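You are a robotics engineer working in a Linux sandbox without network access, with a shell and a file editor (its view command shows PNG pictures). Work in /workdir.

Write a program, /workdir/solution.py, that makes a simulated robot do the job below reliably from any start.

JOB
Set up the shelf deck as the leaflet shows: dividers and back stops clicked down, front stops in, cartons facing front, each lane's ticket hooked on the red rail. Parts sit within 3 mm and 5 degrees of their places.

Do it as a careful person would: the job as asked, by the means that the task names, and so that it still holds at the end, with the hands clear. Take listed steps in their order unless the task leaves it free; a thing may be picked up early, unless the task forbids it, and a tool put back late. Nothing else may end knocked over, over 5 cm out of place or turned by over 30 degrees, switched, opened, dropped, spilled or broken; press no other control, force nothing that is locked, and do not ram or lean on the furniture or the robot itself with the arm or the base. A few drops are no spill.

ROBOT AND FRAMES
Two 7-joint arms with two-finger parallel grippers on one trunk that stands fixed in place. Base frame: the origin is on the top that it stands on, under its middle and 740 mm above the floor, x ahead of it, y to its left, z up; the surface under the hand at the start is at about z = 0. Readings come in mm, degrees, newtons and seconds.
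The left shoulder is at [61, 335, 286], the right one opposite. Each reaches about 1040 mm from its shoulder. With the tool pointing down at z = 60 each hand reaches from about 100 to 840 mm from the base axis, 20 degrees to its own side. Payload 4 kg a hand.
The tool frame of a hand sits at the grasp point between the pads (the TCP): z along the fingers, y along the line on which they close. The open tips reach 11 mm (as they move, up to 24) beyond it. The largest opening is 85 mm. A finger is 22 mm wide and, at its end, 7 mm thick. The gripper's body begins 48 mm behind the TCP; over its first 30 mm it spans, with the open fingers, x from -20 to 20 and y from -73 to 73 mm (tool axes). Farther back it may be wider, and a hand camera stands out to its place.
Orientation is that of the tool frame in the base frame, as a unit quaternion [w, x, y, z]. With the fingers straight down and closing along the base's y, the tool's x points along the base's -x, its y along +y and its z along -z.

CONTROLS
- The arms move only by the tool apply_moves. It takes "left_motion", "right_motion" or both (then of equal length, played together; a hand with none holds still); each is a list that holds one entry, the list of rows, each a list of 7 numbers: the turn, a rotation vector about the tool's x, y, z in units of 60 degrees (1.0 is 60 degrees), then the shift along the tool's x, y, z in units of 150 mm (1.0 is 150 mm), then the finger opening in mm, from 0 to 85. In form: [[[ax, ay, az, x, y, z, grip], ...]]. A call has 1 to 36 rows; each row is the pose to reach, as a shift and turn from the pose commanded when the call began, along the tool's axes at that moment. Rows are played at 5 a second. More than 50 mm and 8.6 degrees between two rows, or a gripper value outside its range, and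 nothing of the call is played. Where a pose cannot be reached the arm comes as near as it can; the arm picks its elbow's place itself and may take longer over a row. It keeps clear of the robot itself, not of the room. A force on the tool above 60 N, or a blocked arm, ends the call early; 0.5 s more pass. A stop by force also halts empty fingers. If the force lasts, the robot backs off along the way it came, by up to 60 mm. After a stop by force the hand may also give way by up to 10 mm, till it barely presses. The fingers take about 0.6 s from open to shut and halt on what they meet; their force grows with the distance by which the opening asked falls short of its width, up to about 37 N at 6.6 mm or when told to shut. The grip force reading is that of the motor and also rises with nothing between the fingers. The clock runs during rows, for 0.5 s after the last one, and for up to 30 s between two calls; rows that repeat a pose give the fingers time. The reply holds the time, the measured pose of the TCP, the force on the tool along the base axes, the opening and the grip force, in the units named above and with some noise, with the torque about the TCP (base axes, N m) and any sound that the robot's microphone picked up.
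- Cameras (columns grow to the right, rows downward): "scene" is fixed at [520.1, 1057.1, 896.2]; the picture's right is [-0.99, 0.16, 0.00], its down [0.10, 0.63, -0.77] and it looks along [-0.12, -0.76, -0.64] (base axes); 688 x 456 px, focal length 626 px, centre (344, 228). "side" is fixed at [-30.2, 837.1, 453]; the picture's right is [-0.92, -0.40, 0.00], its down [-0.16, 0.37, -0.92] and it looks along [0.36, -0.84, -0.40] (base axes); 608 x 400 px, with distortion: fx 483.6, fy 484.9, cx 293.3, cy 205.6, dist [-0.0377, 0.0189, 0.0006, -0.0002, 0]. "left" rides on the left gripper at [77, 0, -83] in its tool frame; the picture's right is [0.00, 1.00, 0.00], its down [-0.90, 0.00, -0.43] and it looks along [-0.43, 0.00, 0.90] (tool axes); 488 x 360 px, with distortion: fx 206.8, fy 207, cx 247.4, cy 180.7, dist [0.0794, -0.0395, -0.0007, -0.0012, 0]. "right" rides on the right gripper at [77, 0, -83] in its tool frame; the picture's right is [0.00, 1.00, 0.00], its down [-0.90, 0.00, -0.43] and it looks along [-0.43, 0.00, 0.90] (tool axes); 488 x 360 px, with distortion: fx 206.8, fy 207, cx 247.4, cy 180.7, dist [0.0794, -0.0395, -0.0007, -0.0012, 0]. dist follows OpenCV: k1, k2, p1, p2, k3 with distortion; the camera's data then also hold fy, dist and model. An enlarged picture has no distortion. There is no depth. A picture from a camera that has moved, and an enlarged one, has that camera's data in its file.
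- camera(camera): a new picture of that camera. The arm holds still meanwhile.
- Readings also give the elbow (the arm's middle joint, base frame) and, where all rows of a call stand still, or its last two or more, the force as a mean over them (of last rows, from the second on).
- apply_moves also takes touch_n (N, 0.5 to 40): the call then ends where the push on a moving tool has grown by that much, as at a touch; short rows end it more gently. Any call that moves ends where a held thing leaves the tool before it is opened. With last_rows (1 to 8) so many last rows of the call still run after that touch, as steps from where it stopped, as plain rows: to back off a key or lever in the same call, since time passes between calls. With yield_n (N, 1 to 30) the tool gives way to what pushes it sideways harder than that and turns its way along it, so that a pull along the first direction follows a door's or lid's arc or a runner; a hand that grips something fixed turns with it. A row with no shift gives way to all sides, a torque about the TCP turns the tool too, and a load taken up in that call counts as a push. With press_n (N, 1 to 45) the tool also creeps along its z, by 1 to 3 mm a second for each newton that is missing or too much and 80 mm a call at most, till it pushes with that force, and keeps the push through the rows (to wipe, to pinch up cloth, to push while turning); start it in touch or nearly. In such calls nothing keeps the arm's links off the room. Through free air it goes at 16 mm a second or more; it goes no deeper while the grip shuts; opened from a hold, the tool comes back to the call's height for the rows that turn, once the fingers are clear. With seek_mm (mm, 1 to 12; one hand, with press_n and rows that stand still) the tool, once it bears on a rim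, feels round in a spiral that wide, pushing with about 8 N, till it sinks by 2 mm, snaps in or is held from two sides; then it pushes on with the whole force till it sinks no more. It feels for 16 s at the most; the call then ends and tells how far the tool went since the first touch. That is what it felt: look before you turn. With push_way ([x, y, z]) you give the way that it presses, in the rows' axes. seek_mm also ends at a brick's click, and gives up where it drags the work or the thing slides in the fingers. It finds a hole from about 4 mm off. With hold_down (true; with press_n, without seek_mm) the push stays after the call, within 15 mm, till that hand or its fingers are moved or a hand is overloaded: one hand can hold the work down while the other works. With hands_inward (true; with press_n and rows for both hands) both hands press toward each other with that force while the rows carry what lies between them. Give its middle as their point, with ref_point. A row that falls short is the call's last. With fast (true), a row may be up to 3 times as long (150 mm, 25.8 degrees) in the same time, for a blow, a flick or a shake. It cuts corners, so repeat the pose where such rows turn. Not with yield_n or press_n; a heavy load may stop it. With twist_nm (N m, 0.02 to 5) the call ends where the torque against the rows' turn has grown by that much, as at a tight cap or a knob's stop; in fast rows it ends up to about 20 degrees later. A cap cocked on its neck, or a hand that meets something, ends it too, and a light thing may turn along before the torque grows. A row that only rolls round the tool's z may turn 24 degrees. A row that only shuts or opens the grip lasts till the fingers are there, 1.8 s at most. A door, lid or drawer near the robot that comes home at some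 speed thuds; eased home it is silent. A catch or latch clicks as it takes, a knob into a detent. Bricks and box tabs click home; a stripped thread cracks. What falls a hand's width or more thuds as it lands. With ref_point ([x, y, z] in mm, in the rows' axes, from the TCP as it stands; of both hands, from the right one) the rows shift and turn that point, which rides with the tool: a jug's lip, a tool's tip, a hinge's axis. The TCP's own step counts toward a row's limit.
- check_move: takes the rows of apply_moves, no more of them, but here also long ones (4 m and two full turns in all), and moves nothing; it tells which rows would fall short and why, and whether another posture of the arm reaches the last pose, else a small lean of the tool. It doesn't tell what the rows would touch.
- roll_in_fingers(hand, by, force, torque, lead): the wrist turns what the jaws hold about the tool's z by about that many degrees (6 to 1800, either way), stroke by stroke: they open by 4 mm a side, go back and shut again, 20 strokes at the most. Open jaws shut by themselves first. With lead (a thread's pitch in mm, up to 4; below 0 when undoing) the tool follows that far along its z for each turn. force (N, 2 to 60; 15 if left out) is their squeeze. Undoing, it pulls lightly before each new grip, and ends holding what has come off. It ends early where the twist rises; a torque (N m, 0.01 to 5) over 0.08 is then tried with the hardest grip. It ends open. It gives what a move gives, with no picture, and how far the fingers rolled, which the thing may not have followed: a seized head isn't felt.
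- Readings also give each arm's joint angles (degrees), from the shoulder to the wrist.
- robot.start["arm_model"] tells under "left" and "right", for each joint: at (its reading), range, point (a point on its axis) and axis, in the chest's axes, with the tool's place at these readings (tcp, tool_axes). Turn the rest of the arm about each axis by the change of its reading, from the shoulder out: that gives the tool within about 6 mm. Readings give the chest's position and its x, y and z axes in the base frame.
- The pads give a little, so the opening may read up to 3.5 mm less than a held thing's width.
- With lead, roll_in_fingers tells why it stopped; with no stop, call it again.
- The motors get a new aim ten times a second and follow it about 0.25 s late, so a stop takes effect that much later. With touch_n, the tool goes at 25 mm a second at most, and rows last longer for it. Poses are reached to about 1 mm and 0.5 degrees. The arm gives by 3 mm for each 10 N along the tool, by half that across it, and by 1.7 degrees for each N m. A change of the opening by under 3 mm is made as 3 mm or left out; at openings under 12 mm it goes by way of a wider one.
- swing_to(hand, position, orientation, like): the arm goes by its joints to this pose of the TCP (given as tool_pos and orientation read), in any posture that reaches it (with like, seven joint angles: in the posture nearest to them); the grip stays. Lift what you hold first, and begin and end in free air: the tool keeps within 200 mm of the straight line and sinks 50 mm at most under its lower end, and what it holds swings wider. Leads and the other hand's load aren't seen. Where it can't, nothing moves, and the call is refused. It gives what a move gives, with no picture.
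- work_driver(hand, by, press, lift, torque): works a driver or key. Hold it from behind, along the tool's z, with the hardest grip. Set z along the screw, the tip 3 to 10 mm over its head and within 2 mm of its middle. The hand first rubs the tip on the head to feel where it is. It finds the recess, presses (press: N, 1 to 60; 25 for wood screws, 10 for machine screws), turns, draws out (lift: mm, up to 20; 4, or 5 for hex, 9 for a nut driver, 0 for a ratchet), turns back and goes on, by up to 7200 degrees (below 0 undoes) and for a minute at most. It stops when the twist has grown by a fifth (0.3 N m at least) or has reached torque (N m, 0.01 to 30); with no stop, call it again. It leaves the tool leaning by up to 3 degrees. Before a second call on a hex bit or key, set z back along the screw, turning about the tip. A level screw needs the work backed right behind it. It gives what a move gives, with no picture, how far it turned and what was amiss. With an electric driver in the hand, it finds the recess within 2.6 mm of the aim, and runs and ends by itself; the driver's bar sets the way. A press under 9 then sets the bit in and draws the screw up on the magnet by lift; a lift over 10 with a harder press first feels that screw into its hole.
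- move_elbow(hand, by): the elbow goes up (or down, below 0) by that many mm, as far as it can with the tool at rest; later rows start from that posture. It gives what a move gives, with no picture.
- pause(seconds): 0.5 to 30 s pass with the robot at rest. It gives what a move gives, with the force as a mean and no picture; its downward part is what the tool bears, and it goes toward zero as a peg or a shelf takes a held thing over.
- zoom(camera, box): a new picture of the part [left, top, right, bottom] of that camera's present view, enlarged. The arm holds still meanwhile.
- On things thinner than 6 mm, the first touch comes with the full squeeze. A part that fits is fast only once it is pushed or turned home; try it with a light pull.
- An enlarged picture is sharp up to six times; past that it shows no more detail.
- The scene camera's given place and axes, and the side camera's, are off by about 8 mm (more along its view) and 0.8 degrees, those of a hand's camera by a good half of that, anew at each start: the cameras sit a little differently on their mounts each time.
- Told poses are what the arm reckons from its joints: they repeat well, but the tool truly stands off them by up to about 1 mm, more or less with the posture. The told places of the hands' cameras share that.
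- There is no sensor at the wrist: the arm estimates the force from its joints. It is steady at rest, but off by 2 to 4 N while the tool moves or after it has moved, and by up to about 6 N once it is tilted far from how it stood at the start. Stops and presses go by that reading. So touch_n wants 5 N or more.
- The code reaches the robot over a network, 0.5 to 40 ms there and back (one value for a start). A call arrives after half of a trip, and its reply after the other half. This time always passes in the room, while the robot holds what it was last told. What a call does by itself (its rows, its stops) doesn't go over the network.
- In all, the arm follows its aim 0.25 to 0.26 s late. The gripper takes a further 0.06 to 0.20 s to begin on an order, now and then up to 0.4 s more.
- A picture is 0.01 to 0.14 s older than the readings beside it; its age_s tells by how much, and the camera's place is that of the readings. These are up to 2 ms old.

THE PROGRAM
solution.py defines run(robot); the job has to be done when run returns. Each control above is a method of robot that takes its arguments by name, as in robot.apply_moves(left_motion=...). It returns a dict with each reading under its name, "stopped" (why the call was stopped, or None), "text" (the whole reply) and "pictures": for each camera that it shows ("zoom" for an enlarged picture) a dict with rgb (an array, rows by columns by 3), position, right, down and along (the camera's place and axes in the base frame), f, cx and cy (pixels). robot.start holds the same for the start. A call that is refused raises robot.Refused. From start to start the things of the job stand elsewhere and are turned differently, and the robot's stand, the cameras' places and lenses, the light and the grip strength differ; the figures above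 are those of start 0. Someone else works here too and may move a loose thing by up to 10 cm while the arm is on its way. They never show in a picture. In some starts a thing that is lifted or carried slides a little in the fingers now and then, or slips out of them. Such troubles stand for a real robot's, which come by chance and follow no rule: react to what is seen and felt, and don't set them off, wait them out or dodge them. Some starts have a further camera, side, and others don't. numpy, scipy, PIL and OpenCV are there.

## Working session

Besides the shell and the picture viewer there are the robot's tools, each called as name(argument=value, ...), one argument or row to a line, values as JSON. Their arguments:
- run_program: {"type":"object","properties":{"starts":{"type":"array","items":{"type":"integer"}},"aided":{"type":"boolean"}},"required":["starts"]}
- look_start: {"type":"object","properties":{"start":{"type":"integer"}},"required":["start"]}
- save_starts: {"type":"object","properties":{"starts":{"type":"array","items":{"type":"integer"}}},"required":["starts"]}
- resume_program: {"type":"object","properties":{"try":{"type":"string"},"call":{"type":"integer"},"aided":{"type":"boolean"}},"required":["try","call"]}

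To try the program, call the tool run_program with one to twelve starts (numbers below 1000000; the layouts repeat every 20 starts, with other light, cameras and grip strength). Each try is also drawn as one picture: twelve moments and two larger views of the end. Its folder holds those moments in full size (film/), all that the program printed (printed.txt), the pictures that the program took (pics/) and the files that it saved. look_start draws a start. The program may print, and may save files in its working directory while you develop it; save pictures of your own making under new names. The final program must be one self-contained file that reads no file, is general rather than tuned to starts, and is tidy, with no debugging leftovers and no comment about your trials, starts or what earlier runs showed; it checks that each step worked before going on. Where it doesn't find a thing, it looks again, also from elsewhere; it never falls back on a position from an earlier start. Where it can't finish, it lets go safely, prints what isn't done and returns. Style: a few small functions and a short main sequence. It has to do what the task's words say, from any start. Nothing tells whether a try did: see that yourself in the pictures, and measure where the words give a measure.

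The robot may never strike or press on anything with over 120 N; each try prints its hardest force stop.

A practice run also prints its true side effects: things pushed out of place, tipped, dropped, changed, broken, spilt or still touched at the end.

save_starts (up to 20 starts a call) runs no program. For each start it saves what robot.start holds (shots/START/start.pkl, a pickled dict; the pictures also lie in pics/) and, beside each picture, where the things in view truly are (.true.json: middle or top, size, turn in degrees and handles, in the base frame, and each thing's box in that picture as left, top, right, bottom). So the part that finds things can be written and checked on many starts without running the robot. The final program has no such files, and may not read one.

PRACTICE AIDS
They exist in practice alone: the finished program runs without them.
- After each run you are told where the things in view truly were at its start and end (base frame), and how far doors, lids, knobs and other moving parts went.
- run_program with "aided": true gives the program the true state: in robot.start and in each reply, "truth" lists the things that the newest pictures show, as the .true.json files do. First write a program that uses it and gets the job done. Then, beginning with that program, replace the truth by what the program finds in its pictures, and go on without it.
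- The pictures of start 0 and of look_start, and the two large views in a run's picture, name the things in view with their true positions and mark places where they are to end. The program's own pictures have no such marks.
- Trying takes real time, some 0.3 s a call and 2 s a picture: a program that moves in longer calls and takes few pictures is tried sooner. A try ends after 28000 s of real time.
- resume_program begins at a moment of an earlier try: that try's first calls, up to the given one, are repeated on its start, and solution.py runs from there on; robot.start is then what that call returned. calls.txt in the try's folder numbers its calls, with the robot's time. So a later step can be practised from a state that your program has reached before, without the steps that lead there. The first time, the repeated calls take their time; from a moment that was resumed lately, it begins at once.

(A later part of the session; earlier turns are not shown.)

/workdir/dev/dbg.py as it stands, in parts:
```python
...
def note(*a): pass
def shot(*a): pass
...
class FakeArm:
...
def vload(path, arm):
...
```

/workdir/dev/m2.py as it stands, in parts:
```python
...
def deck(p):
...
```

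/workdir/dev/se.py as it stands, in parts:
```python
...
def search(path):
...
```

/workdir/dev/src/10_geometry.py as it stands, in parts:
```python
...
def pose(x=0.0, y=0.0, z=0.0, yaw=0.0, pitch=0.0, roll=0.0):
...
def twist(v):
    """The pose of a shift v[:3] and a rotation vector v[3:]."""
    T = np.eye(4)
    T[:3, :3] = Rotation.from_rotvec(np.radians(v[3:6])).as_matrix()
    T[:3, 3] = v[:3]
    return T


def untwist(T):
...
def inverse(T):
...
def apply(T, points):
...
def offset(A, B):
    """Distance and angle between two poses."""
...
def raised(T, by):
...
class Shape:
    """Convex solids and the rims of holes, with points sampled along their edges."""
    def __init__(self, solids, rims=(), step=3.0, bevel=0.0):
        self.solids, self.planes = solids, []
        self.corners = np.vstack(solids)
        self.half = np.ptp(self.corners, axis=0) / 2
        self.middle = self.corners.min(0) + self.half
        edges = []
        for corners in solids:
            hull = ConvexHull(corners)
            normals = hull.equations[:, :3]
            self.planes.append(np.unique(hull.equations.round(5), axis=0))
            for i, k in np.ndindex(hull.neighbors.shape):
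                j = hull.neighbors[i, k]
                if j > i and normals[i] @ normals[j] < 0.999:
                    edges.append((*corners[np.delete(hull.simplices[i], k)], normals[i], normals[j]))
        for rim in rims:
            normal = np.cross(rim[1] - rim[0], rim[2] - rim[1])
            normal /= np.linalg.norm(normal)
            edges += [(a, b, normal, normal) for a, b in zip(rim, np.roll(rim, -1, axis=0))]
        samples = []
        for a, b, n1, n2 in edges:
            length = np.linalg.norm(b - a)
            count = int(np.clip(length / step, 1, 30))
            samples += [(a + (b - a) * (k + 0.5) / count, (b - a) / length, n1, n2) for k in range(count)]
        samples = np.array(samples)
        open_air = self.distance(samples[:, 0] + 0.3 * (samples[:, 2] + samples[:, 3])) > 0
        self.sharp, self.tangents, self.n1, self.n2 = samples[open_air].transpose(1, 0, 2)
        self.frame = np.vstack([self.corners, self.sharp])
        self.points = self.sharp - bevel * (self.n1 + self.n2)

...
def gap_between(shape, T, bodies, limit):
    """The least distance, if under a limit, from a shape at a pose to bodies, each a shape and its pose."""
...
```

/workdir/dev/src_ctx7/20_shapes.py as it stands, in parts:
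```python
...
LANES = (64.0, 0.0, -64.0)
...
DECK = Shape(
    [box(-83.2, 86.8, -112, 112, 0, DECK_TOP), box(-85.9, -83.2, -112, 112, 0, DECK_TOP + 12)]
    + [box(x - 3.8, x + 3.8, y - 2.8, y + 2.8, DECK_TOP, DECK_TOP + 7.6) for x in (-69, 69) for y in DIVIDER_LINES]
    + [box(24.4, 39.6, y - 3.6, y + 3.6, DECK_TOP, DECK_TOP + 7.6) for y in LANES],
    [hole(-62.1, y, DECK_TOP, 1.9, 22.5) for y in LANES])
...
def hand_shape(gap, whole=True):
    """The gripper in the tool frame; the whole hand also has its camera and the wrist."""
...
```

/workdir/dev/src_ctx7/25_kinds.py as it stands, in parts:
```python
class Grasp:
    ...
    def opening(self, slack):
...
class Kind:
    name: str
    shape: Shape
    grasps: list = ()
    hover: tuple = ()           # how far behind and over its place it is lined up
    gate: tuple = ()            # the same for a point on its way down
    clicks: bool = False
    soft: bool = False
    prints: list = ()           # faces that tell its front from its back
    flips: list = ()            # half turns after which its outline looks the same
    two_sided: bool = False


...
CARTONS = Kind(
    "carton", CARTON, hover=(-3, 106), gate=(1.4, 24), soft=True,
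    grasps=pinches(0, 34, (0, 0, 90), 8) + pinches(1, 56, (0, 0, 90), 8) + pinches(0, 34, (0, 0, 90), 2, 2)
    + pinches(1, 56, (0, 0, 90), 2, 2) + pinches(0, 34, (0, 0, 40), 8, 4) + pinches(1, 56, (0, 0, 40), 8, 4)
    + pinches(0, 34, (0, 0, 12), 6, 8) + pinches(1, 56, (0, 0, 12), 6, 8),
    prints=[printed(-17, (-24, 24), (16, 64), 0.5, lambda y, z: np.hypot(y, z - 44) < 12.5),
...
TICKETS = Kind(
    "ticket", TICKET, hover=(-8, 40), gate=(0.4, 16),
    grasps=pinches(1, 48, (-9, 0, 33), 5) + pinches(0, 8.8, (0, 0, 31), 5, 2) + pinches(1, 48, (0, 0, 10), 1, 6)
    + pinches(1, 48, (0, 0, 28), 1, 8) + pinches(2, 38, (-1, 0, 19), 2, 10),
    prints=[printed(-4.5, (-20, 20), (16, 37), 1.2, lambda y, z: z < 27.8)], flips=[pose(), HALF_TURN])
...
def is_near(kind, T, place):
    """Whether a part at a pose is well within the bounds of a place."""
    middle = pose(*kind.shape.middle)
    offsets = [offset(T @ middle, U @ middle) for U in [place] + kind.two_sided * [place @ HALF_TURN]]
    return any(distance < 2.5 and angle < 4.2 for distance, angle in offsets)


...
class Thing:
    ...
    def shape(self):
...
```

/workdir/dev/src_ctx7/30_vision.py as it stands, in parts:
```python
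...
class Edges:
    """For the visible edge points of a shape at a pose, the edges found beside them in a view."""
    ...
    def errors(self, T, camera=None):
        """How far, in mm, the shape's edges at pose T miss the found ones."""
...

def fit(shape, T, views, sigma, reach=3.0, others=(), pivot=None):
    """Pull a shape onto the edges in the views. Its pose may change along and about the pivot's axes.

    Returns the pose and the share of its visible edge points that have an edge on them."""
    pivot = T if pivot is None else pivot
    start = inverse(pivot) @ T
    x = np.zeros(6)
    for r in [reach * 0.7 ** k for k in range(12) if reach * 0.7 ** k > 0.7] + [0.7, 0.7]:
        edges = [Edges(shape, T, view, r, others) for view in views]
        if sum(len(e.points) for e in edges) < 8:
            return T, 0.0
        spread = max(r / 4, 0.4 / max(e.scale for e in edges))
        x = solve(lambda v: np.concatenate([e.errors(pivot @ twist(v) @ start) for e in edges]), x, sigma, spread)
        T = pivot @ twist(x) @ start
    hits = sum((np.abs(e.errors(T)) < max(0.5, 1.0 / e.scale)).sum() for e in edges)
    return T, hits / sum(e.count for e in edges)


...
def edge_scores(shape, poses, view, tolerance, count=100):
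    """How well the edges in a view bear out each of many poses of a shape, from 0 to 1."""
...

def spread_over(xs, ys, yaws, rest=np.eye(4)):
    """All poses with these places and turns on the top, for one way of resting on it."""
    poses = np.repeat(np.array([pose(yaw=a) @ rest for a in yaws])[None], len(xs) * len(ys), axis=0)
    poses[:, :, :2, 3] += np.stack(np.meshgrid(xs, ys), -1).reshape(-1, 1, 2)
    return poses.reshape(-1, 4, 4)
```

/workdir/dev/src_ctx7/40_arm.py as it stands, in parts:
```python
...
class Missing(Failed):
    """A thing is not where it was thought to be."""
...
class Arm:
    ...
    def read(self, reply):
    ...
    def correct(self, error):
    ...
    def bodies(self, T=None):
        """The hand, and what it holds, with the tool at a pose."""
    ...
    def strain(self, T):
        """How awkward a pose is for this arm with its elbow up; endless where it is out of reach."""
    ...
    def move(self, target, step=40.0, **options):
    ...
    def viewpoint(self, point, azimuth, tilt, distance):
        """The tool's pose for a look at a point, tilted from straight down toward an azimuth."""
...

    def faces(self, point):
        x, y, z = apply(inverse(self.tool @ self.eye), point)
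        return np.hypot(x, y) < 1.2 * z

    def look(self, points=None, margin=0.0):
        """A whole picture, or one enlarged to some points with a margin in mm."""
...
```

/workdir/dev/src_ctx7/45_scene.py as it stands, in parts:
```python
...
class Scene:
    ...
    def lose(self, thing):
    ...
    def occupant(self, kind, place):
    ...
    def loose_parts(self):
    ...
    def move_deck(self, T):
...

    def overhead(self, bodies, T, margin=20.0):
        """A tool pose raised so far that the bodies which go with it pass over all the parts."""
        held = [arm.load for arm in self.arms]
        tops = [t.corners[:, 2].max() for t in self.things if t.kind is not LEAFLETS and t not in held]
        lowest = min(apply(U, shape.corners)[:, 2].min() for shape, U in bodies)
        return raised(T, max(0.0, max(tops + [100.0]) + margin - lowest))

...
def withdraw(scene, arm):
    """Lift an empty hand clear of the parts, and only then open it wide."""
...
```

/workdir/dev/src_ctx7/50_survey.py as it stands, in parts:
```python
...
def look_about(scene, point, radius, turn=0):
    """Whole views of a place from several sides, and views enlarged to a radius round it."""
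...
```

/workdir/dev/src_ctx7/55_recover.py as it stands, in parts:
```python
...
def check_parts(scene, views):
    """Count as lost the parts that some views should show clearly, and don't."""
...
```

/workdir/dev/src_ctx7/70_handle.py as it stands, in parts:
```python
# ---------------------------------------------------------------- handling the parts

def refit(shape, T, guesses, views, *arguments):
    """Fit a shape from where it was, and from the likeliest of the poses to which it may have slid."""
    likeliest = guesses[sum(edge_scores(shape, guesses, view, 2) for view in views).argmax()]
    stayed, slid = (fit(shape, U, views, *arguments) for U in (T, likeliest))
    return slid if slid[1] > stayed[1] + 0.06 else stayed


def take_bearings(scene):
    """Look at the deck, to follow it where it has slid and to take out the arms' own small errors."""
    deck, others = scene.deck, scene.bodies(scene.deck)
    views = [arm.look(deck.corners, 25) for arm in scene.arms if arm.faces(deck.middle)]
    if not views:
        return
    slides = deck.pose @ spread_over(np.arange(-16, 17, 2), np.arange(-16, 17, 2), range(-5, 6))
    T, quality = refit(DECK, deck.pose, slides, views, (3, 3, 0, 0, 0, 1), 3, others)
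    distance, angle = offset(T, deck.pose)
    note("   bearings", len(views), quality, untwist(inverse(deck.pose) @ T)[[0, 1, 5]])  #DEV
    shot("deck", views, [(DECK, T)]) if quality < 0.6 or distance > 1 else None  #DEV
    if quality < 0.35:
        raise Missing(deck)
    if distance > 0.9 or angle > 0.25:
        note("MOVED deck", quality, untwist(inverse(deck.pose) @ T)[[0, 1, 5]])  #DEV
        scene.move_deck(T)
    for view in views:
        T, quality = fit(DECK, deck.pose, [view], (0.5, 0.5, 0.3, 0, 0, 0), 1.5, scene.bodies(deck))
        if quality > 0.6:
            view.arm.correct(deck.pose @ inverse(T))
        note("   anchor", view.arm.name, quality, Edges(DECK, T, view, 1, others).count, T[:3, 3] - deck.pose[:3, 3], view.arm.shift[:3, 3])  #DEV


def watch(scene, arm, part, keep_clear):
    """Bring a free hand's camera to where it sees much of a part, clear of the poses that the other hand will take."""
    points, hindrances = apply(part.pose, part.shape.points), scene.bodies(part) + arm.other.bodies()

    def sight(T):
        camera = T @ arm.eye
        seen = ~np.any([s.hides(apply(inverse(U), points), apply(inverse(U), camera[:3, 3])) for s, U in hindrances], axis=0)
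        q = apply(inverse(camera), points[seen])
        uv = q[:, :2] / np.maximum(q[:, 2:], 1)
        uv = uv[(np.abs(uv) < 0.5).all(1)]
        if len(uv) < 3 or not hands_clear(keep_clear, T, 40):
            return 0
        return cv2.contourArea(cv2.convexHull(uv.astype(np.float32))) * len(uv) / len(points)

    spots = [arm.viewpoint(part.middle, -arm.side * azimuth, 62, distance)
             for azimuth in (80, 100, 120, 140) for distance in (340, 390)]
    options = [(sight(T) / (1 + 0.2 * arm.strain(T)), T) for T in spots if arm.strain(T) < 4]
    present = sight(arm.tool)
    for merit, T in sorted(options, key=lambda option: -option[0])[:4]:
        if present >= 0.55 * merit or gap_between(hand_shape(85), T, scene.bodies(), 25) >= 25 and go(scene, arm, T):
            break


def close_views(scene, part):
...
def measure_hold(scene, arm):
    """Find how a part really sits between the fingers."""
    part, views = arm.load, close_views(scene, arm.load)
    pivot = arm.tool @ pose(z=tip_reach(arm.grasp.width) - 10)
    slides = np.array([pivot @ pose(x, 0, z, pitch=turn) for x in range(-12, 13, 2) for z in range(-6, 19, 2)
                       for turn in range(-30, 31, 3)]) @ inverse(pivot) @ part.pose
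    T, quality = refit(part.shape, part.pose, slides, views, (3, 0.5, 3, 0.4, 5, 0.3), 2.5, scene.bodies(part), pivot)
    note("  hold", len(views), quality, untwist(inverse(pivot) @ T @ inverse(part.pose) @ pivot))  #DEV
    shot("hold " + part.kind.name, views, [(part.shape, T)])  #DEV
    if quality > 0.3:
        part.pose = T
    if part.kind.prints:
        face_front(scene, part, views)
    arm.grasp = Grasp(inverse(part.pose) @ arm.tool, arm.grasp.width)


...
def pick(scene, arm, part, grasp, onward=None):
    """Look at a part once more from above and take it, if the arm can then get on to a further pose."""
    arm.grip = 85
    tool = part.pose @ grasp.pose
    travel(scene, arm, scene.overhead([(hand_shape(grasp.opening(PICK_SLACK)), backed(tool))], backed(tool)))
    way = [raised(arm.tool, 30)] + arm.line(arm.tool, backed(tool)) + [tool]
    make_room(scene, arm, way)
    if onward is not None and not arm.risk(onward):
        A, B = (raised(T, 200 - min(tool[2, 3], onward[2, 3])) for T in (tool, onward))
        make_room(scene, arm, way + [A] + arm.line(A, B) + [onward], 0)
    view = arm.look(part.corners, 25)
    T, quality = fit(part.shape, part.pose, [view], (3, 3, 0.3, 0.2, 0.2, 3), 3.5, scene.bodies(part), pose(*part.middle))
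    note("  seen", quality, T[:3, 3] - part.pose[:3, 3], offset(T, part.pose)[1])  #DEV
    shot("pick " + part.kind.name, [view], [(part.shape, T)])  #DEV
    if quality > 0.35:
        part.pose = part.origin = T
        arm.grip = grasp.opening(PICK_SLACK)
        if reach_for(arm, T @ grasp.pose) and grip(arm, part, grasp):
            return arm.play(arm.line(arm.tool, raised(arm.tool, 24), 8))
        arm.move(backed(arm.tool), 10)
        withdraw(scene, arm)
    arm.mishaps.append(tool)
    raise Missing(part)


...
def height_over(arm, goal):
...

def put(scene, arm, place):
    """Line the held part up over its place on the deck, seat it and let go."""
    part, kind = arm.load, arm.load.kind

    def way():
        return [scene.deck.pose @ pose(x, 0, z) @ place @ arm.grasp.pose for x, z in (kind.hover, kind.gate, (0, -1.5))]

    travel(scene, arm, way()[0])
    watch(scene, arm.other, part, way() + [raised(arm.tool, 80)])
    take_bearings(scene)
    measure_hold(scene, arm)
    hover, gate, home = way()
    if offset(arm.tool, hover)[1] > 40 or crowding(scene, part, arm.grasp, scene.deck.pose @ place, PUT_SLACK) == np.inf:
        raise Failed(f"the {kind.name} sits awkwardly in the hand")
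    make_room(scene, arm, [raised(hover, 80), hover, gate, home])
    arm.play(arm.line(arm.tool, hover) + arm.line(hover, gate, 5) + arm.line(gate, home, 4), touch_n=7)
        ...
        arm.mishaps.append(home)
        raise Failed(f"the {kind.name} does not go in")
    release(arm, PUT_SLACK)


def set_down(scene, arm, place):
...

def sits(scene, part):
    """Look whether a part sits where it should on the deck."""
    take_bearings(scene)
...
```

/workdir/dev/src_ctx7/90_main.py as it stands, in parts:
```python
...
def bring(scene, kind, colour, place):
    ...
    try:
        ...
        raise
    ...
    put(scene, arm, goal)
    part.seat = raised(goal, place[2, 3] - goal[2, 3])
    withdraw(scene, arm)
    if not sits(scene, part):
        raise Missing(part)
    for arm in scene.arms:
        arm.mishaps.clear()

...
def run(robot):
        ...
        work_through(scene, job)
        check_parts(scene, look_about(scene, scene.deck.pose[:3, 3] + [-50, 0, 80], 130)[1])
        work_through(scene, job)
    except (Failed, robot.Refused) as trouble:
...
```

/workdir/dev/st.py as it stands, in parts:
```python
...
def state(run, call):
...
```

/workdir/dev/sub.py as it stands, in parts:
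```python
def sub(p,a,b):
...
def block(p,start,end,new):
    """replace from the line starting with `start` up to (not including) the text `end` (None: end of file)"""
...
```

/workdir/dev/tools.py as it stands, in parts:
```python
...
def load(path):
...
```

```bash
cd /workdir && python3 - <<'EOF'
import sys; sys.path.insert(0,'dev')
from sub import *
sub('10_geometry.py','''    """The pose of a shift v[:3] and a rotation vector v[3:]."""
    T = np.eye(4)
    T[:3, :3] = Rotation.from_rotvec(np.radians(v[3:6])).as_matrix()
    T[:3, 3] = v[:3]
    return T
''','''    """The pose of a shift and a rotation vector, or the poses of many."""
    T = np.tile(np.eye(4), v.shape[:-1] + (1, 1))
    T[..., :3, :3] = Rotation.from_rotvec(np.radians(v[..., 3:])).as_matrix()
    T[..., :3, 3] = v[..., :3]
    return T


def twists(ranges, steps):
    """All shifts and rotation vectors on a grid, each of their six parts within a range about zero."""
    return np.array(list(itertools.product(*(np.arange(-r, r + 0.1, step) for r, step in zip(ranges, np.repeat(steps, 3))))))
''')
sub('10_geometry.py','''        self.solids, self.planes = solids, []
''','''        self.solids, self.rims, self.planes = solids, rims, []
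''')
sub('30_vision.py','''def fit(shape, T, views, sigma, reach=3.0, others=(), pivot=None):
    """Pull a shape onto the edges in the views. Its pose may change along and about the pivot's axes.
''','''def fit(shape, T, views, sigma, reach=3.0, others=(), pivot=None, x=np.zeros(6)):
    """Pull a shape onto the edges in the views. Its pose may change along and about the pivot's axes, from a change x on.
''')
sub('30_vision.py','''    x = np.zeros(6)
    for r in [reach''','''    T = pivot @ twist(x) @ start
    for r in [reach''')
sub('30_vision.py','''def spread_over(''','''def refit(shape, T, views, sigma, others, pivot, slides):
    """Fit a shape from where it was, from the likeliest of some slides, and then from the likeliest poses close by.

    The further tries free a fit that has caught the wrong one of two neighbouring edges."""
    start, best = inverse(pivot) @ T, fit(shape, T, views, sigma, 3, others, pivot)
    shakes = np.random.default_rng(0).normal(0, 0.6, (1500, 6)) * sigma
    for changes, tolerance, count in ((slides, 2.0, 1), (shakes, 0.7, 2)):
        changes = changes + untwist(inverse(pivot) @ best[0] @ inverse(start))
        scores = sum(edge_scores(shape, pivot @ twist(changes) @ start, view, tolerance) for view in views)
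        for change in changes[np.argsort(-scores)[:count]]:
            other = fit(shape, T, views, sigma, 1 + tolerance, others, pivot, change)
            best = other if other[1] > best[1] + 0.05 else best
    return best


def spread_over(''')
sub('40_arm.py','''    def faces(self, point):
        x, y, z = apply(inverse(self.tool @ self.eye), point)
        return np.hypot(x, y) < 1.2 * z
''','''    def faces(self, point):
        """Whether a point lies before the camera, and near enough to be measured."""
        x, y, z = apply(inverse(self.tool @ self.eye), point)
        return np.hypot(x, y) < 1.2 * z and np.linalg.norm([x, y, z]) < 520
''')
sub('45_scene.py','''    def overhead(self''','''    def frame(self, *but):
        """The deck and the parts that are clicked onto it as one shape, and all other bodies."""
        fixed = [t for t in self.things if t.kind.clicks and t.seat is not None and t not in but]
        solids = [apply(t.seat, solid) for t in fixed for solid in t.shape.solids]
        return Shape(DECK.solids + solids, DECK.rims), self.bodies(self.deck, *fixed)

    def overhead(self''')
block('70_handle.py','def refit(','def watch(','''def camera_error(scene, view, frame, others):
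    """The shift that sets a view true by the deck, or None if it shows too little of that."""
    T, quality = fit(frame, scene.deck.pose, [view], (1, 1, 0.3, 0, 0, 0), 2.5, others)
    note("   anchor", view.arm.name, quality, Edges(frame, T, view, 1, others).count, T[:3, 3] - scene.deck.pose[:3, 3], view.arm.shift[:3, 3])  #DEV
    return scene.deck.pose @ inverse(T) if quality > 0.5 else None


def take_bearings(scene, part):
    """Look at the deck, to follow it where it has slid and to take out the arms' own small errors."""
    deck, (frame, others) = scene.deck, scene.frame(part)
    views = [view for view in close_views(scene, deck) if Edges(frame, deck.pose, view, 1, others).count > 40]
    if not views:
        note("   no bearings")  #DEV
        return
    T, quality = refit(frame, deck.pose, views, (3, 3, 0, 0, 0, 1), others, deck.pose, twists((16, 16, 0, 0, 0, 5), (2, 1)))
    distance, angle = offset(T, deck.pose)
    note("   bearings", len(views), quality, untwist(inverse(deck.pose) @ T)[[0, 1, 5]])  #DEV
    shot("deck", views, [(frame, T)]) if quality < 0.55 or distance > 1 else None  #DEV
    if quality < 0.35:
        raise Missing(deck)
    if distance > 1.2 or angle > 0.3:
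        note("MOVED deck", quality, untwist(inverse(deck.pose) @ T)[[0, 1, 5]])  #DEV
        scene.move_deck(T)
    for view in views:
        if (error := camera_error(scene, view, *scene.frame(part))) is not None:
            view.arm.correct(error)


''')
sub('70_handle.py','''    slides = np.array([pivot @ pose(x, 0, z, pitch=turn) for x in range(-12, 13, 2) for z in range(-6, 19, 2)
                       for turn in range(-30, 31, 3)]) @ inverse(pivot) @ part.pose
    T, quality = refit(part.shape, part.pose, slides, views, (3, 0.5, 3, 0.4, 5, 0.3), 2.5, scene.bodies(part), pivot)
''','''    slides = twists((12, 0, 12, 0, 30, 0), (2, 3)) + [0, 0, 6, 0, 0, 0]
    sigma = 3, 0.5, 3, 0.4, 5, 2.5 if arm.grasp.width > 20 else 0.3
    T, quality = refit(part.shape, part.pose, views, sigma, scene.bodies(part), pivot, slides)
''')
sub('70_handle.py','''    T, quality = fit(part.shape, part.pose, [view], (3, 3, 0.3, 0.2, 0.2, 3), 3.5, scene.bodies(part), pose(*part.middle))
''','''    T, quality = refit(part.shape, part.pose, [view], (3, 3, 0.3, 0.2, 0.2, 3), scene.bodies(part), pose(*part.middle), NUDGES)
''')
sub('70_handle.py','''# ---------------------------------------------------------------- handling the parts
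''','''# ---------------------------------------------------------------- handling the parts

NUDGES = twists((8, 8, 0, 0, 0, 8), (2, 2))

''')
sub('70_handle.py','''def put(scene''','''def centre_on_rail(scene, arm, goal):
    """Slide a hooked ticket to the middle of its lane. Raise it so far that the fingers, which spring wide as they let go,
    pass over its neighbours."""
    wide = hand_shape(arm.grasp.opening(22))
    neighbours = [(t.shape, t.pose) for t in scene.things if t.kind is TICKETS and t is not arm.load]
    lift = next((by for by in range(2, 7) if gap_between(wide, raised(goal, by) @ arm.grasp.pose, neighbours, 1) >= 1), 7)
    for _ in range(3):
        _, y, z = (inverse(goal) @ arm.load.pose)[:3, 3]
        note("  centre", lift, y, z)  #DEV
        if abs(y) > 0.4 or z < lift - 1:
            arm.move(goal @ pose(0, -y, lift - z) @ inverse(goal) @ arm.tool, 4)


def put(scene''')
sub('70_handle.py','''    take_bearings(scene)
    measure_hold''','''    take_bearings(scene, part)
    measure_hold''')
sub('70_handle.py','''does not go in")
''','''does not go in")
    if kind is TICKETS:
        centre_on_rail(scene, arm, scene.deck.pose @ place)
''')
s=open('dev/src/70_handle.py').read()
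s=s[:s.index('def sits(')]+'''def sits(scene, part, views):
    """Measure a part in some views, and tell whether it sits where it should on the deck."""
    seat = scene.deck.pose @ part.seat
    part.pose, quality = refit(part.shape, seat, views, (2, 2, 1, 1, 2, 2), scene.bodies(part), seat @ pose(*part.shape.middle), NUDGES)
    note("  sits", quality, untwist(inverse(seat) @ part.pose), *offset(seat @ pose(*part.shape.middle), part.pose @ pose(*part.shape.middle)))  #DEV
    shot("sits " + part.kind.name + str(part.colour), views, [(part.shape, part.pose)])  #DEV
    return quality > 0.35 and is_near(part.kind, part.pose, seat)


def inspect(scene):
    """Look at the finished deck from several sides, and count as lost the cartons and tickets that have left their places."""
    views = look_about(scene, scene.deck.pose[:3, 3] + [-50, 0, 80], 130)[1]
    for view in views:
        if (error := camera_error(scene, view, *scene.frame())) is not None:
            view.told = error @ view.told
    for part in [t for t in scene.things if t.kind.prints]:
        note("  inspect", part.kind.name, part.colour)  #DEV
        if not sits(scene, part, views):
            scene.lose(part)
'''
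open('dev/src/70_handle.py','w').write(s)
sub('90_main.py','''    part.seat = raised(goal, place[2, 3] - goal[2, 3])
    withdraw(scene, arm)
    if not sits(scene, part):
''','''    part.seat = raised(goal, place[2, 3] - goal[2, 3])
    part.pose = scene.deck.pose @ part.seat
    withdraw(scene, arm)
    take_bearings(scene, part)
    if not sits(scene, part, close_views(scene, part)):
''')
sub('90_main.py','''        check_parts(scene, look_about(scene, scene.deck.pose[:3, 3] + [-50, 0, 80], 130)[1])
''','''        inspect(scene)
''')
EOF
grep -n "twist(" dev/src/*.py | grep -v untwist | cut -c1-170
cat > dev/t44.py <<'EOF'
from sv import *
from multiprocessing import Pool
def one(run):
    d=f'/workdir/runs/{run}'; sts=sorted(int(re.findall(r'state(\d+)',f)[0]) for f in glob.glob(d+'/state*.pkl'))
    if not sts: return run+' no states'
    sc=state(run,sts[-1]); st=pickle.load(open(f'{d}/state{sts[-1]:03d}.pkl','rb'))
    loose=sc.loose_parts()
    if len(loose)!=1: return run+' not finished'
    t=loose[0]; t.seat=next(p for y in LANES if not sc.occupant(TICKETS,p:=pose(-84.5,y,24))); t.pose=sc.deck.pose@t.seat
    fs=sorted(glob.glob(d+'/pics/*.png'),key=lambda f:int(f.split('/')[-1].split('_')[0]))[-10:]
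    arms={a.name:FakeArm(a.mount) for a in sc.arms}; views=[]
    for k,a in enumerate(arms.values()): a.shift=st['shifts'][k]; a.name=list(arms)[k]
    cur=None
    for f in fs:
        k=f.split('_')[-1][:-4]
        if k!='zoom': cur=k
        elif cur: views.append(vload(f,arms[cur]))
    out=[run]; t0=time.time()
    for v in views:
        e=camera_error(sc,v,*sc.frame()); out.append('   cam '+str(None if e is None else e[:3,3]))
        if e is not None: v.told=e@v.told
    out=[' '.join(out)]
    for part in [t for t in sc.things if t.kind.prints]:
        seat=sc.deck.pose@part.seat; m=pose(*part.shape.middle)
        T,q=refit(part.shape,seat,views,(2,2,1,1,2,2),sc.bodies(part),seat@m,NUDGES)
        out.append(f'   {part.kind.name} {part.seat[:2,3]} q {q:.2f} {untwist(inverse(seat@m)@T@m)}')
    return '\n'.join(out)+f' t {time.time()-t0:.0f}'
runs=[f.split('/')[-1] for p in sys.argv[1:] for f in sorted(glob.glob(f'/workdir/runs/{p}*'))]
print('\n'.join(Pool(2).map(one,runs,1)))
EOF
cd dev; python3 t44.py 021
```

```text
dev/src/10_geometry.py:24:def twist(v):
dev/src/10_geometry.py:162:    middle, turns = pose(*shape.middle), [twist(np.r_[0, 0, 0, v]) for v in Rotation.create_group("O").as_rotvec(degrees=True)]
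dev/src/30_vision.py:147:    T = pivot @ twist(x) @ start
dev/src/30_vision.py:153:        x = solve(lambda v: np.concatenate([e.errors(pivot @ twist(v) @ start) for e in edges]), x, sigma, spread)
dev/src/30_vision.py:154:        T = pivot @ twist(x) @ start
dev/src/30_vision.py:199:        scores = sum(edge_scores(shape, pivot @ twist(changes) @ start, view, tolerance) for view in views)
dev/src/35_search.py:130:        shakes = np.array([middle @ twist(v) @ inverse(middle) for v in shakes] + [np.eye(4)])
dev/src/40_arm.py:36:    return lean, heading(twist(np.r_[0, 0, 0, -lean]) @ T @ DOWN)
dev/src/40_arm.py:112:            poses = [twist(np.r_[A[:3, 3] + t * shift, lean0 + t * (lean1 - lean0)]) @ pose(yaw=turn0 + t * turn) @ DOWN
dev/src/50_survey.py:36:        return [e.errors(deck @ twist(x[6:]), e.view.told @ twist(x[:6])) for e in edges]
dev/src/50_survey.py:40:        edges, T = [], deck @ twist(x[6:])
dev/src/50_survey.py:48:        arm.mount = twist(x[:6])
dev/src/50_survey.py:50:    note("mount", arm.name, x[:6], deck @ twist(x[6:]), misses)  #DEV
dev/src/50_survey.py:53:    return deck @ twist(x[6:])
dev/src/70_handle.py:87:    arm.load, arm.grasp = part, Grasp(grasp.pose @ twist(error), grasp.width)
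021_start41    cam [0.39 0.01 0.04]    cam [ 0.34 -0.06 -0.01]    cam [ 0.29  0.04 -0.05]    cam [ 0.19 -0.04 -0.08]    cam [ 0.13 -0.13 -0.11]
   carton [-6.7 64. ] q 0.87 [ 0.28 -0.21  0.4   0.44 -0.1   0.15]
   carton [-6.7  0. ] q 0.91 [ 0.94 -0.2   0.52 -0.05 -0.35 -0.03]
   carton [-42.2 -64. ] q 0.87 [ 1.09 -1.06  0.73 -0.25  0.2  -0.07]
   carton [ -6.7 -64. ] q 0.83 [ 0.59 -0.03  0.64 -0.08  0.51 -0.38]
   ticket [-84.5  64. ] q 0.74 [ 0.1  -0.48 -0.26  0.32 -0.03  0.07]
   carton [-42.2  64. ] q 0.93 [0.66 0.11 0.29 0.32 0.01 0.26]
   carton [-42.2   0. ] q 0.95 [0.62 0.01 0.55 0.03 0.44 0.5 ]
   ticket [-84.5 -64. ] q 0.79 [-0.55 -0.43 -0.35 -0.01  0.44 -0.21]
   ticket [-84.5   0. ] q 0.80 [ 0.12 -0.5  -0.61  0.06  0.27  0.15] t 11
021_start47    cam [-1.33 -0.43 -0.16]    cam [-0.93 -0.54 -0.14]    cam [-0.49 -0.31 -0.1 ]    cam [-0.57 -0.27 -0.03]    cam [-0.87 -0.1  -0.24]
   carton [-6.7 64. ] q 0.88 [ 0.72  0.39  0.07  0.27 -0.74  0.14]
   carton [-6.7  0. ] q 0.95 [ 0.21 -0.17  0.12 -0.07 -0.7   0.33]
   ticket [-84.5  64. ] q 0.84 [-0.22  2.3  -0.79  0.11 -0.09  0.02]
   ticket [-84.5   0. ] q 0.89 [ 0.18  0.75 -0.66 -0.22  0.13  0.15]
   ticket [-84.5 -64. ] q 0.80 [-0.12 -0.88 -0.58 -0.27  0.08  0.27]
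   carton [-42.2  64. ] q 0.91 [-0.13 -0.   -0.02  0.08  0.33 -0.1 ]
   carton [-42.2 -64. ] q 0.91 [ 2.21 -1.31  0.31 -0.19 -0.09  0.27]
   carton [ -6.7 -64. ] q 0.86 [ 1.8   0.6   0.33 -0.48 -0.32  0.09]
   carton [-42.2   0. ] q 0.97 [-0.64 -0.63  0.07 -0.09  0.25 -1.95] t 11
021_start48    cam [-1.1   0.01 -0.02]    cam [-0.54  0.19 -0.1 ]    cam [-0.5   0.06 -0.03]    cam [-0.7  -0.19 -0.09]    cam [-0.43 -0.64 -0.13]
   carton [-6.7 64. ] q 0.89 [ 1.09  0.    0.27  0.57 -0.24 -0.53]
   carton [-42.2   0. ] q 0.91 [ 0.42 -1.62  0.24  0.01  0.34  0.46]
   carton [-6.7  0. ] q 0.90 [ 0.82 -0.41  0.37  0.17 -0.49  0.32]
   carton [ -6.7 -64. ] q 0.85 [ 0.43  0.    0.37 -0.36 -0.34 -0.19]
   carton [-42.2 -64. ] q 0.85 [ 0.05 -0.75  0.41 -0.58  0.54 -0.08]
   ticket [-84.5  64. ] q 0.73 [ 0.18  1.98 -0.61  0.18 -0.54  0.05]
   ticket [-84.5   0. ] q 0.77 [ 0.26 -0.68 -0.85 -0.01  0.26  0.36]
   carton [-42.2  64. ] q 0.91 [ 1.38  0.43  0.18  0.45 -0.08 -0.31]
   ticket [-84.5 -64. ] q 0.74 [ 0.25 -2.82 -0.78 -0.03  0.23  0.01] t 12
021_start49 not finished
```

```bash
cd /workdir && grep -E "plan |anchor|sits|MOVED|DROPPED|FOUND|hold|touch|grip" runs/021_start47/log.txt | sed -n '/plan carton/,/plan ticket/p' | cut -c1-210 | sed 's/^ *[0-9]* //' | tail -44; cat > dev/t45.py <<'EOF'
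import glob,re,sys,collections,numpy as np
np.set_printoptions(precision=2,suppress=True,linewidth=200)
D=collections.defaultdict(list)
for f in sorted(sum((glob.glob(f'/workdir/runs/{p}*/log.txt') for p in sys.argv[1:]),[])):
    kind=None
    for l in open(f):
        if m:=re.search(r' plan (divider|back stop|front stop|carton|ticket) .* w (\S+) pick .* put \[(.*?)\]',l): kind=m[1]; p=np.array(m[3].split(),float); key=(m[2],'front' if p[0]<330 else 'rear',p[2]>146)
        if kind!='carton': continue
        if m:=re.search(r'  hold (\d)',l): n=m[1]
        if m:=re.search(r'  touch ([-\d.]+) \[(.*?)\]',l): t=[*map(float,m[2].split()),float(m[1])]
        if m:=re.search(r'  sits ([\d.]+) \[(.*?)\]',l): D[key].append(t+list(map(float,m[2].split()))[:3])
for k,v in sorted(D.items()):
    v=np.array(v); print(k,len(v),'mean',v.mean(0),'sd',v.std(0),'corr x,y',[round(np.corrcoef(v[:,i],v[:,i+3])[0,1],2) for i in (0,1)])
EOF
python3 dev/t45.py 01[5-9] 02[0-2] 2>/dev/null
```

```text
c741 951.3    anchor left 0.98 126 [0.15 0.00 -0.01] [-1.81 -0.28 0.01]
c741 951.3    anchor right 0.75 47 [-0.30 -0.10 -0.09] [0.12 -1.27 0.29]
c742 951.3   hold 1 0.97 [-0.26 0.18 0.81 0.13 0.82 0.00]
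c744 958.2   touch -0.44 [-0.12 -0.82] [-0.50 1.90 2.70]
c749 962.2    anchor left 0.99 142 [0.25 0.23 0.07] [-2.06 -0.51 -0.05]
c749 962.2    anchor right 0.75 52 [-0.04 -0.13 -0.09] [0.16 -1.14 0.38]
c750 962.2   sits 0.97 [-0.21 -0.19 0.35 -0.02 -0.34 0.39] 0.64 0.51
c750 962.2 plan carton pink [344.9 -153.4 28.0 -4.6 0.00 90.0] right total 25.6 w 34 pick [338.1 -239.5 48.7 -94.6 -10.0 0.00] put [308.7 233.6 135.6 -179.8 0.01 0.02] HANDOVER crowd 2.23 1.70
c757 978.4   grip 34.0 5.5 [0.60 0.00 2.20]
c770 1001.5   hold 2 0.75 [-0.75 -0.01 -0.29 -0.04 -0.69 -0.05]
c773 1008.4   grip 55.5 7.4 [-0.40 1.90 3.4]
c784 1026.5    anchor left 0.99 128 [-0.03 -0.19 0.05] [-2.03 -0.32 -0.10]
c784 1026.5    anchor right 0.75 52 [-0.28 -0.08 -0.07] [0.44 -1.06 0.45]
c785 1026.5   hold 1 0.98 [0.77 -0.23 0.41 -0.03 1.09 -0.02]
c787 1033.4   touch -0.52 [0.34 0.12] [-1.00 2.00 4.1]
c792 1037.2    anchor left 0.99 78 [-0.03 0.02 0.07] [-2.01 -0.35 -0.18]
c792 1037.2    anchor right 0.71 52 [-0.01 -0.10 -0.07] [0.45 -0.97 0.52]
c793 1037.2   sits 1.00 [-0.58 -0.01 0.76 -0.04 0.81 -0.07] 0.77 0.81
c793 1037.2 plan carton green [452.9 -183.0 0.00 -14.7 0.00 0.00] left total 4.2 w 56 pick [450.9 -182.5 101.4 165.3 10.0 0.00] put [380.4 407.7 101.3 -89.8 10.0 0.01]  crowd 0.00 0.00
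c801 1049.9   grip 55.5 7.1 [-0.60 0.70 2.50]
c804 1052.8 DROPPED carton [449.5 -183.4 130.1 -14.7 0.24 -0.26]
c860 1108.4 FOUND AGAIN carton [453.8 -186.5 0.00 -12.5 0.00 0.00] 0.72
c860 1108.4 plan carton blue [421.3 -126.8 28.0 -19.6 0.00 90.0] right total 41.3 w 34 pick [420.1 -130.1 42.8 -109.6 -30.0 0.00] put [309.0 105.6 135.6 -179.8 0.01 0.02] HANDOVER crowd 16.2 1.48
c867 1139.7   grip 34.0 6.2 [2.10 0.30 0.20]
c875 1157.2   hold 2 0.62 [-0.06 0.26 -0.50 -0.09 0.14 -0.23]
c878 1164.2   grip 55.5 8.2 [1.20 2.90 3.9]
c890 1184.0    anchor left 0.94 109 [0.07 0.22 -0.04] [-2.08 -0.56 -0.14]
c890 1184.0    anchor right 0.75 51 [0.03 -0.03 -0.02] [0.43 -0.94 0.54]
c891 1184.0   hold 1 0.82 [0.96 -0.22 1.33 -0.16 -0.59 0.05]
c893 1191.0   touch -0.24 [0.23 -0.54] [0.40 0.80 2.90]
c898 1194.8    anchor left 0.98 83 [-0.26 0.03 -0.01] [-1.82 -0.59 -0.13]
c898 1194.8    anchor right 0.85 52 [0.04 -0.04 -0.03] [0.39 -0.89 0.56]
c900 1194.8   sits 1.00 [0.64 -0.46 0.27 0.59 0.98 -0.13] 1.81 1.16
c900 1194.8 plan carton green [453.8 -186.5 0.00 -12.5 0.00 0.00] right total 17.6 w 34 pick [453.8 -186.5 111.0 -102.5 -0.00 0.00] put [308.9 169.6 159.0 -89.8 -0.02 0.01]  crowd 0.00 8.9
c914 1214.8   grip 34.0 6.2 [1.10 -1.20 1.70]
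c919 1220.7 MOVED deck 0.77 [1.74 -0.40 -0.01]
c919 1220.7    anchor left 0.93 103 [-0.57 0.08 -0.06] [-1.25 -0.66 -0.07]
c919 1220.7    anchor right 0.90 107 [0.20 -0.05 0.10] [0.18 -0.84 0.47]
c920 1220.7   hold 1 0.88 [-0.60 -0.24 -0.45 -0.02 0.19 -0.04]
c922 1227.6   touch -0.78 [-0.66 -1.30] [2.00 -1.10 -0.50]
c927 1231.8    anchor left 0.92 103 [-0.03 0.06 -0.01] [-1.22 -0.72 -0.05]
c927 1231.8    anchor right 0.96 122 [0.14 -0.17 0.14] [0.05 -0.67 0.33]
c929 1231.8   sits 0.91 [-0.05 -1.27 1.09 -0.26 0.04 -1.90] 1.51 1.92
c929 1231.8 plan ticket pink [127.8 11.7 20.0 4.3 0.00 0.00] right total 6.2 w 48 pick [116.0 10.8 68.9 -175.7 10.0 0.00] put [256.4 233.0 72.8 -179.8 10.0 0.02]  crowd 0.88 3.4
('34', 'front', np.False_) 13 mean [ 0.9  -0.22 -0.21  0.33 -0.03  0.3 ] sd [0.72 0.58 0.47 0.65 0.36 0.4 ] corr x,y [np.float64(0.55), np.float64(0.5)]
('34', 'front', np.True_) 8 mean [-0.19 -0.35 -1.23  0.19 -0.83  0.79] sd [0.32 0.82 0.46 0.59 0.74 0.39] corr x,y [np.float64(0.05), np.float64(0.39)]
('34', 'rear', np.False_) 22 mean [ 0.21 -0.26  0.37  0.16  0.05  0.66] sd [0.49 0.51 0.43 0.37 0.68 0.58] corr x,y [np.float64(0.7), np.float64(0.26)]
('56', 'front', np.False_) 41 mean [ 0.52  0.01 -0.04  0.01  0.05  0.47] sd [0.52 0.75 0.59 0.69 0.59 0.36] corr x,y [np.float64(0.49), np.float64(0.75)]
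('56', 'front', np.True_) 15 mean [ 0.09 -0.38 -1.49 -0.44 -0.14  0.32] sd [0.68 0.82 0.33 0.41 0.65 0.38] corr x,y [np.float64(0.37), np.float64(0.63)]
('56', 'rear', np.False_) 36 mean [ 0.66 -0.24 -0.18  0.8  -0.02  0.51] sd [0.51 0.66 0.51 0.55 0.64 0.33] corr x,y [np.float64(0.03), np.float64(0.76)]
```

```bash
cd /workdir && cat > dev/t46.py <<'EOF'
from sv import *
sc=state('021_start47',862 if 0 else 900)
part=[t for t in sc.loose_parts() if t.kind is CARTONS][0]
for holder in sc.arms:
  arm=holder.other
  for x,y in ((-6.7,64),(-6.7,-64),(-42.2,0)):
    part.pose=sc.deck.pose@pose(x-3,y,34+106)
    row=[]
    for tilt in (62,72,82):
      for az in (60,80,100,120,140):
        row.append(min(arm.strain(arm.viewpoint(part.middle,-arm.side*az,tilt,d)) for d in (340,390)))
    print(arm.name,x,y,np.array(row).round(1))
    row=[]
    for tilt in (62,72,82):
      for az in (60,80,100,120,140):
        row.append(min(arm.strain(arm.viewpoint(part.middle-[0,0,50],-arm.side*az,tilt,d)) for d in (340,390)))
    print('   lower aim',np.array(row).round(1))
EOF
cd dev; python3 t46.py; cd ..; for r in runs/02[01]*; do awk '/ plan /{k=$5} /  hold /{if(k=="carton")printf "%s",$5} END{print ""}' $r/log.txt; done | tr '\n' ' '
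```

```text
right -6.7 64 [6.5 0.2 0.  0.  4.2 4.2 0.  0.  0.  3.9 inf 2.  0.  0.  4.2]
   lower aim [6.  0.1 0.  0.  2.3 3.6 0.  0.  0.  2.4 inf inf 0.  0.  3.1]
right -6.7 -64 [2.5 0.  0.  0.  1.6 inf 0.  0.  0.  2.1 inf inf 0.  0.  2.9]
   lower aim [2.5 0.  0.  0.  0.5 inf 0.9 0.  0.  1.  inf inf 0.  0.  1.9]
right -42.2 0 [5.7 0.1 0.  0.  0.9 5.2 0.2 0.  0.  1.  inf inf 0.  0.  1.3]
   lower aim [5.1 0.  0.  0.  0.1 inf inf 0.  0.  0.3 inf inf 0.  0.  0.7]
left -6.7 64 [0.  0.  0.3 1.3 inf 0.  0.  0.5 2.1 inf 0.  0.  0.8 inf inf]
   lower aim [0.  0.  0.  0.4 1.7 0.  0.  0.1 1.  inf 0.  0.  0.3 2.  inf]
left -6.7 -64 [0.  0.  0.  0.3 2.  1.8 0.  0.  0.6 inf 2.  0.  0.  1.  inf]
   lower aim [0.6 0.  0.  0.  0.8 2.9 0.  0.  0.1 1.9 inf 0.  0.  0.4 inf]
left -42.2 0 [0.1 0.  0.1 0.5 1.8 0.2 0.  0.1 0.9 inf 0.  0.  0.2 1.3 inf]
   lower aim [1.1 0.  0.  0.  0.7 0.1 0.  0.  0.2 1.5 0.  0.  0.  0.6 inf]
     12       21121121 121121211 1112111  
```

```bash
cd /workdir && python3 - <<'EOF'
import sys; sys.path.insert(0,'dev')
from sub import *
sub('70_handle.py','apply(part.pose, part.shape.points), scene.bodies(part) + arm.other.bodies()','apply(part.pose, part.shape.sharp), scene.bodies(part) + arm.other.bodies()')
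block('70_handle.py','def centre_on_rail(','def put(','''def take_up_play(scene, arm, goal):
    """Ease a part off its seat and centre it. The fingers spring wide as they let go, so they must be over its neighbours."""
    part, wide = arm.load, hand_shape(arm.grasp.opening(22))
    neighbours = [(t.shape, t.pose) for t in scene.things if t.kind.play and t is not part]
    lift = next((by for by in range(1, 7) if gap_between(wide, raised(goal, by) @ arm.grasp.pose, neighbours, 1) >= 1), 7)
    lift = max(lift, height_over(arm, goal) + 1)
    for _ in range(3):
        x, y, z = (inverse(goal) @ part.pose)[:3, 3] * [*part.kind.play, 1]
        note("  centre", lift, x, y, z)  #DEV
        if np.hypot(x, y) > 0.5 or z < lift - 1.5:
            arm.move(goal @ pose(-x, -y, lift - z) @ inverse(goal) @ arm.tool, 4)


''')
sub('70_handle.py','''    if kind is TICKETS:
        centre_on_rail(scene''','''    if kind.play:
        take_up_play(scene''')
sub('25_kinds.py','''    clicks: bool = False
''','''    play: tuple = ()            # whether it can slide along x and y in its place
    clicks: bool = False
''')
sub('25_kinds.py','gate=(1.4, 24), soft=True','gate=(1.4, 24), play=(True, True), soft=True')
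sub('25_kinds.py','gate=(0.4, 16),','gate=(0.4, 16), play=(False, True),')
sub('25_kinds.py','distance < 2.5 and angle < 4.2','distance < 2.3 and angle < 4')
sub('70_handle.py','''    part.pose, quality = refit(part.shape, seat, views, (2, 2, 1, 1, 2, 2), scene.bodies(part), seat @ pose(*part.shape.middle), NUDGES)
''','''    part.pose, quality = refit(part.shape, seat, views, (2, 2, 1, 1, 1, 2), scene.bodies(part), seat @ pose(*part.shape.middle), NUDGES)
''')
EOF
grep -n "hand_shape(gap" -B2 -A3 dev/src/20_shapes.py | head -20; python3 dev/lint.py 2>&1 | tail -3; sh dev/build.sh; cat dev/drops.py; cat dev/ev.py
```

```text
44-
45-@functools.lru_cache(maxsize=None)
46:def hand_shape(gap, whole=True):
47-    """The gripper in the tool frame; the whole hand also has its camera and the wrist."""
48-    y, tip = gap / 2, tip_reach(gap)
49-    elbow = np.interp(gap, [0, 50, 85], [57, 62, 63]), np.interp(gap, [0, 85], [-65, -90])
undefined: [] unused: []
unused members: [] ['lanes']
long lines: [546, 587, 859, 1886, 1888, 1927, 1928, 1934, 1935, 1941]
1993 lines
# practice only: lets parts fall on purpose, to try out the recovery
_RNG = None
_DROP = {"armed": False, "p": 0.3, "seen": set()}
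_pick, _play = pick, Arm.play


def pick(scene, arm, part, grasp, onward=None):
    global _RNG
    _pick(scene, arm, part, grasp, onward)
    _RNG = _RNG or np.random.default_rng(int(abs(scene.deck.pose[0, 3]) * 1e4))
    _DROP["armed"] = part not in _DROP["seen"] and _RNG.random() < _DROP["p"]
    _DROP["seen"].add(part)


def _dropping(self, poses, **options):
    if self.load and _DROP["armed"] and len(poses) > 4:
        _DROP["armed"] = False
        k = int(_RNG.integers(2, 7) if _RNG.random() < 0.6 else _RNG.integers(2, max(3, 0.8 * len(poses))))
        rows = poses[:k + 2][:35]
        motion = self.motion(rows)
        self.grip = max(13, self.grasp.width + 6)
        for row in motion[self.name + "_motion"][0][k - 1:]:
            row[6] = float(self.grip)
        self.read(self.robot.apply_moves(**motion))
        fallen, self.load = self.load, None
        note("DROPPED", fallen.kind.name, fallen.pose)
        raise Missing(fallen)
    return _play(self, poses, **options)


Arm.play = _dropping
"""ev.py RUNPREFIX...: one line per step that had any trouble"""
import sys, glob, re
num=lambda s:[float(v) for v in re.findall(r'-?\d+\.?\d*',s)]
SHORT={'is not where it was':'MISS','finds no way':'NOWAY','does not get there':'NOGET','was held up':'HELDUP','there is no way':'BLOCKED','does not go in':'NOTIN','does not click':'NOCLICK','not in sight':'UNSEEN','sit right':'NOTSIT','awkwardly':'AWKWARD','cannot meet':'NOMEET'}
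for d in [d for a in sys.argv[1:] for d in sorted(glob.glob(f'/workdir/runs/{a}'+'*'*('_' not in a)))]:
    steps=[]; cur=[]; name=''
    for l in open(d+'/log.txt').read().splitlines():
        m=re.match(r'\s*\d+ (c\d+)\s+[\d.]+ (.*)',l)
        if not m: continue
        c,b=m.group(1),m.group(2).strip(); w=b.split()[0]; v=num(b)
        if w=='plan':
            name=re.match(r'plan (.*?) \[',b).group(1).replace(' None','').replace(' grey','').replace(' black','')
            cur.append('%s%s%.0f%s'%(c+':' if not cur else '',re.search('left|right',b).group(0)[0].upper(),num(b.split('total')[1])[0],'H'*('HANDOVER' in b)))
        elif w in('DROPPED','SLIPPED'): cur.append('%s(%.0f,%.0f,%.0f)'%(w[:4],*v[:3]))
        elif w=='FOUND': cur.append('%s:found(%.0f,%.0f,%.0f p%.0f r%.0f)'%(c,*v[:3],*v[4:6]))
        elif w=='ASIDE': cur.append('ASIDE-'+b.split()[1])
        elif w=='SOUGHT': cur.append('seek')
        elif w=='STOPPED' and 'it sank' not in b and 'held thing left' not in b: cur.append(c+':STOP['+b[8:70]+']')
        elif w=='TROUBLE':
            k=next((s for k,s in SHORT.items() if k in b),b)
            if 'deck' in b: k+='-deck'
            if not(k=='MISS' and cur and cur[-1][:4] in('DROP','SLIP')): cur.append(k)
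        elif w=='seen' and v[0]<.5: cur.append('seen%.2f'%v[0])
        elif w=='grip' and (v[1]<3 or v[0]<1.5): cur.append('empty')
        elif w=='MOVED' and (max(map(abs,v[1:3]))>2 or abs(v[3])>.6): cur.append('deck(%.0f,%.0f,%.1f)'%tuple(v[1:4]))
        elif w=='FAILED': steps.append((name,cur+['**FAILED**'])); cur=[]
        elif w=='sits' and v[0]>=.3 and v[7]<2.5 and v[8]<4.2: steps.append((name,cur+['ok'])); cur=[]
    if cur: steps.append((name,cur+['**END**']))
    print('==',d.split('/')[-1])
    for n,s in steps:
        if len([e for e in s if e!='seek'])>2 or s[-1]!='ok': print(' ',n+':',' '.join(s))
```

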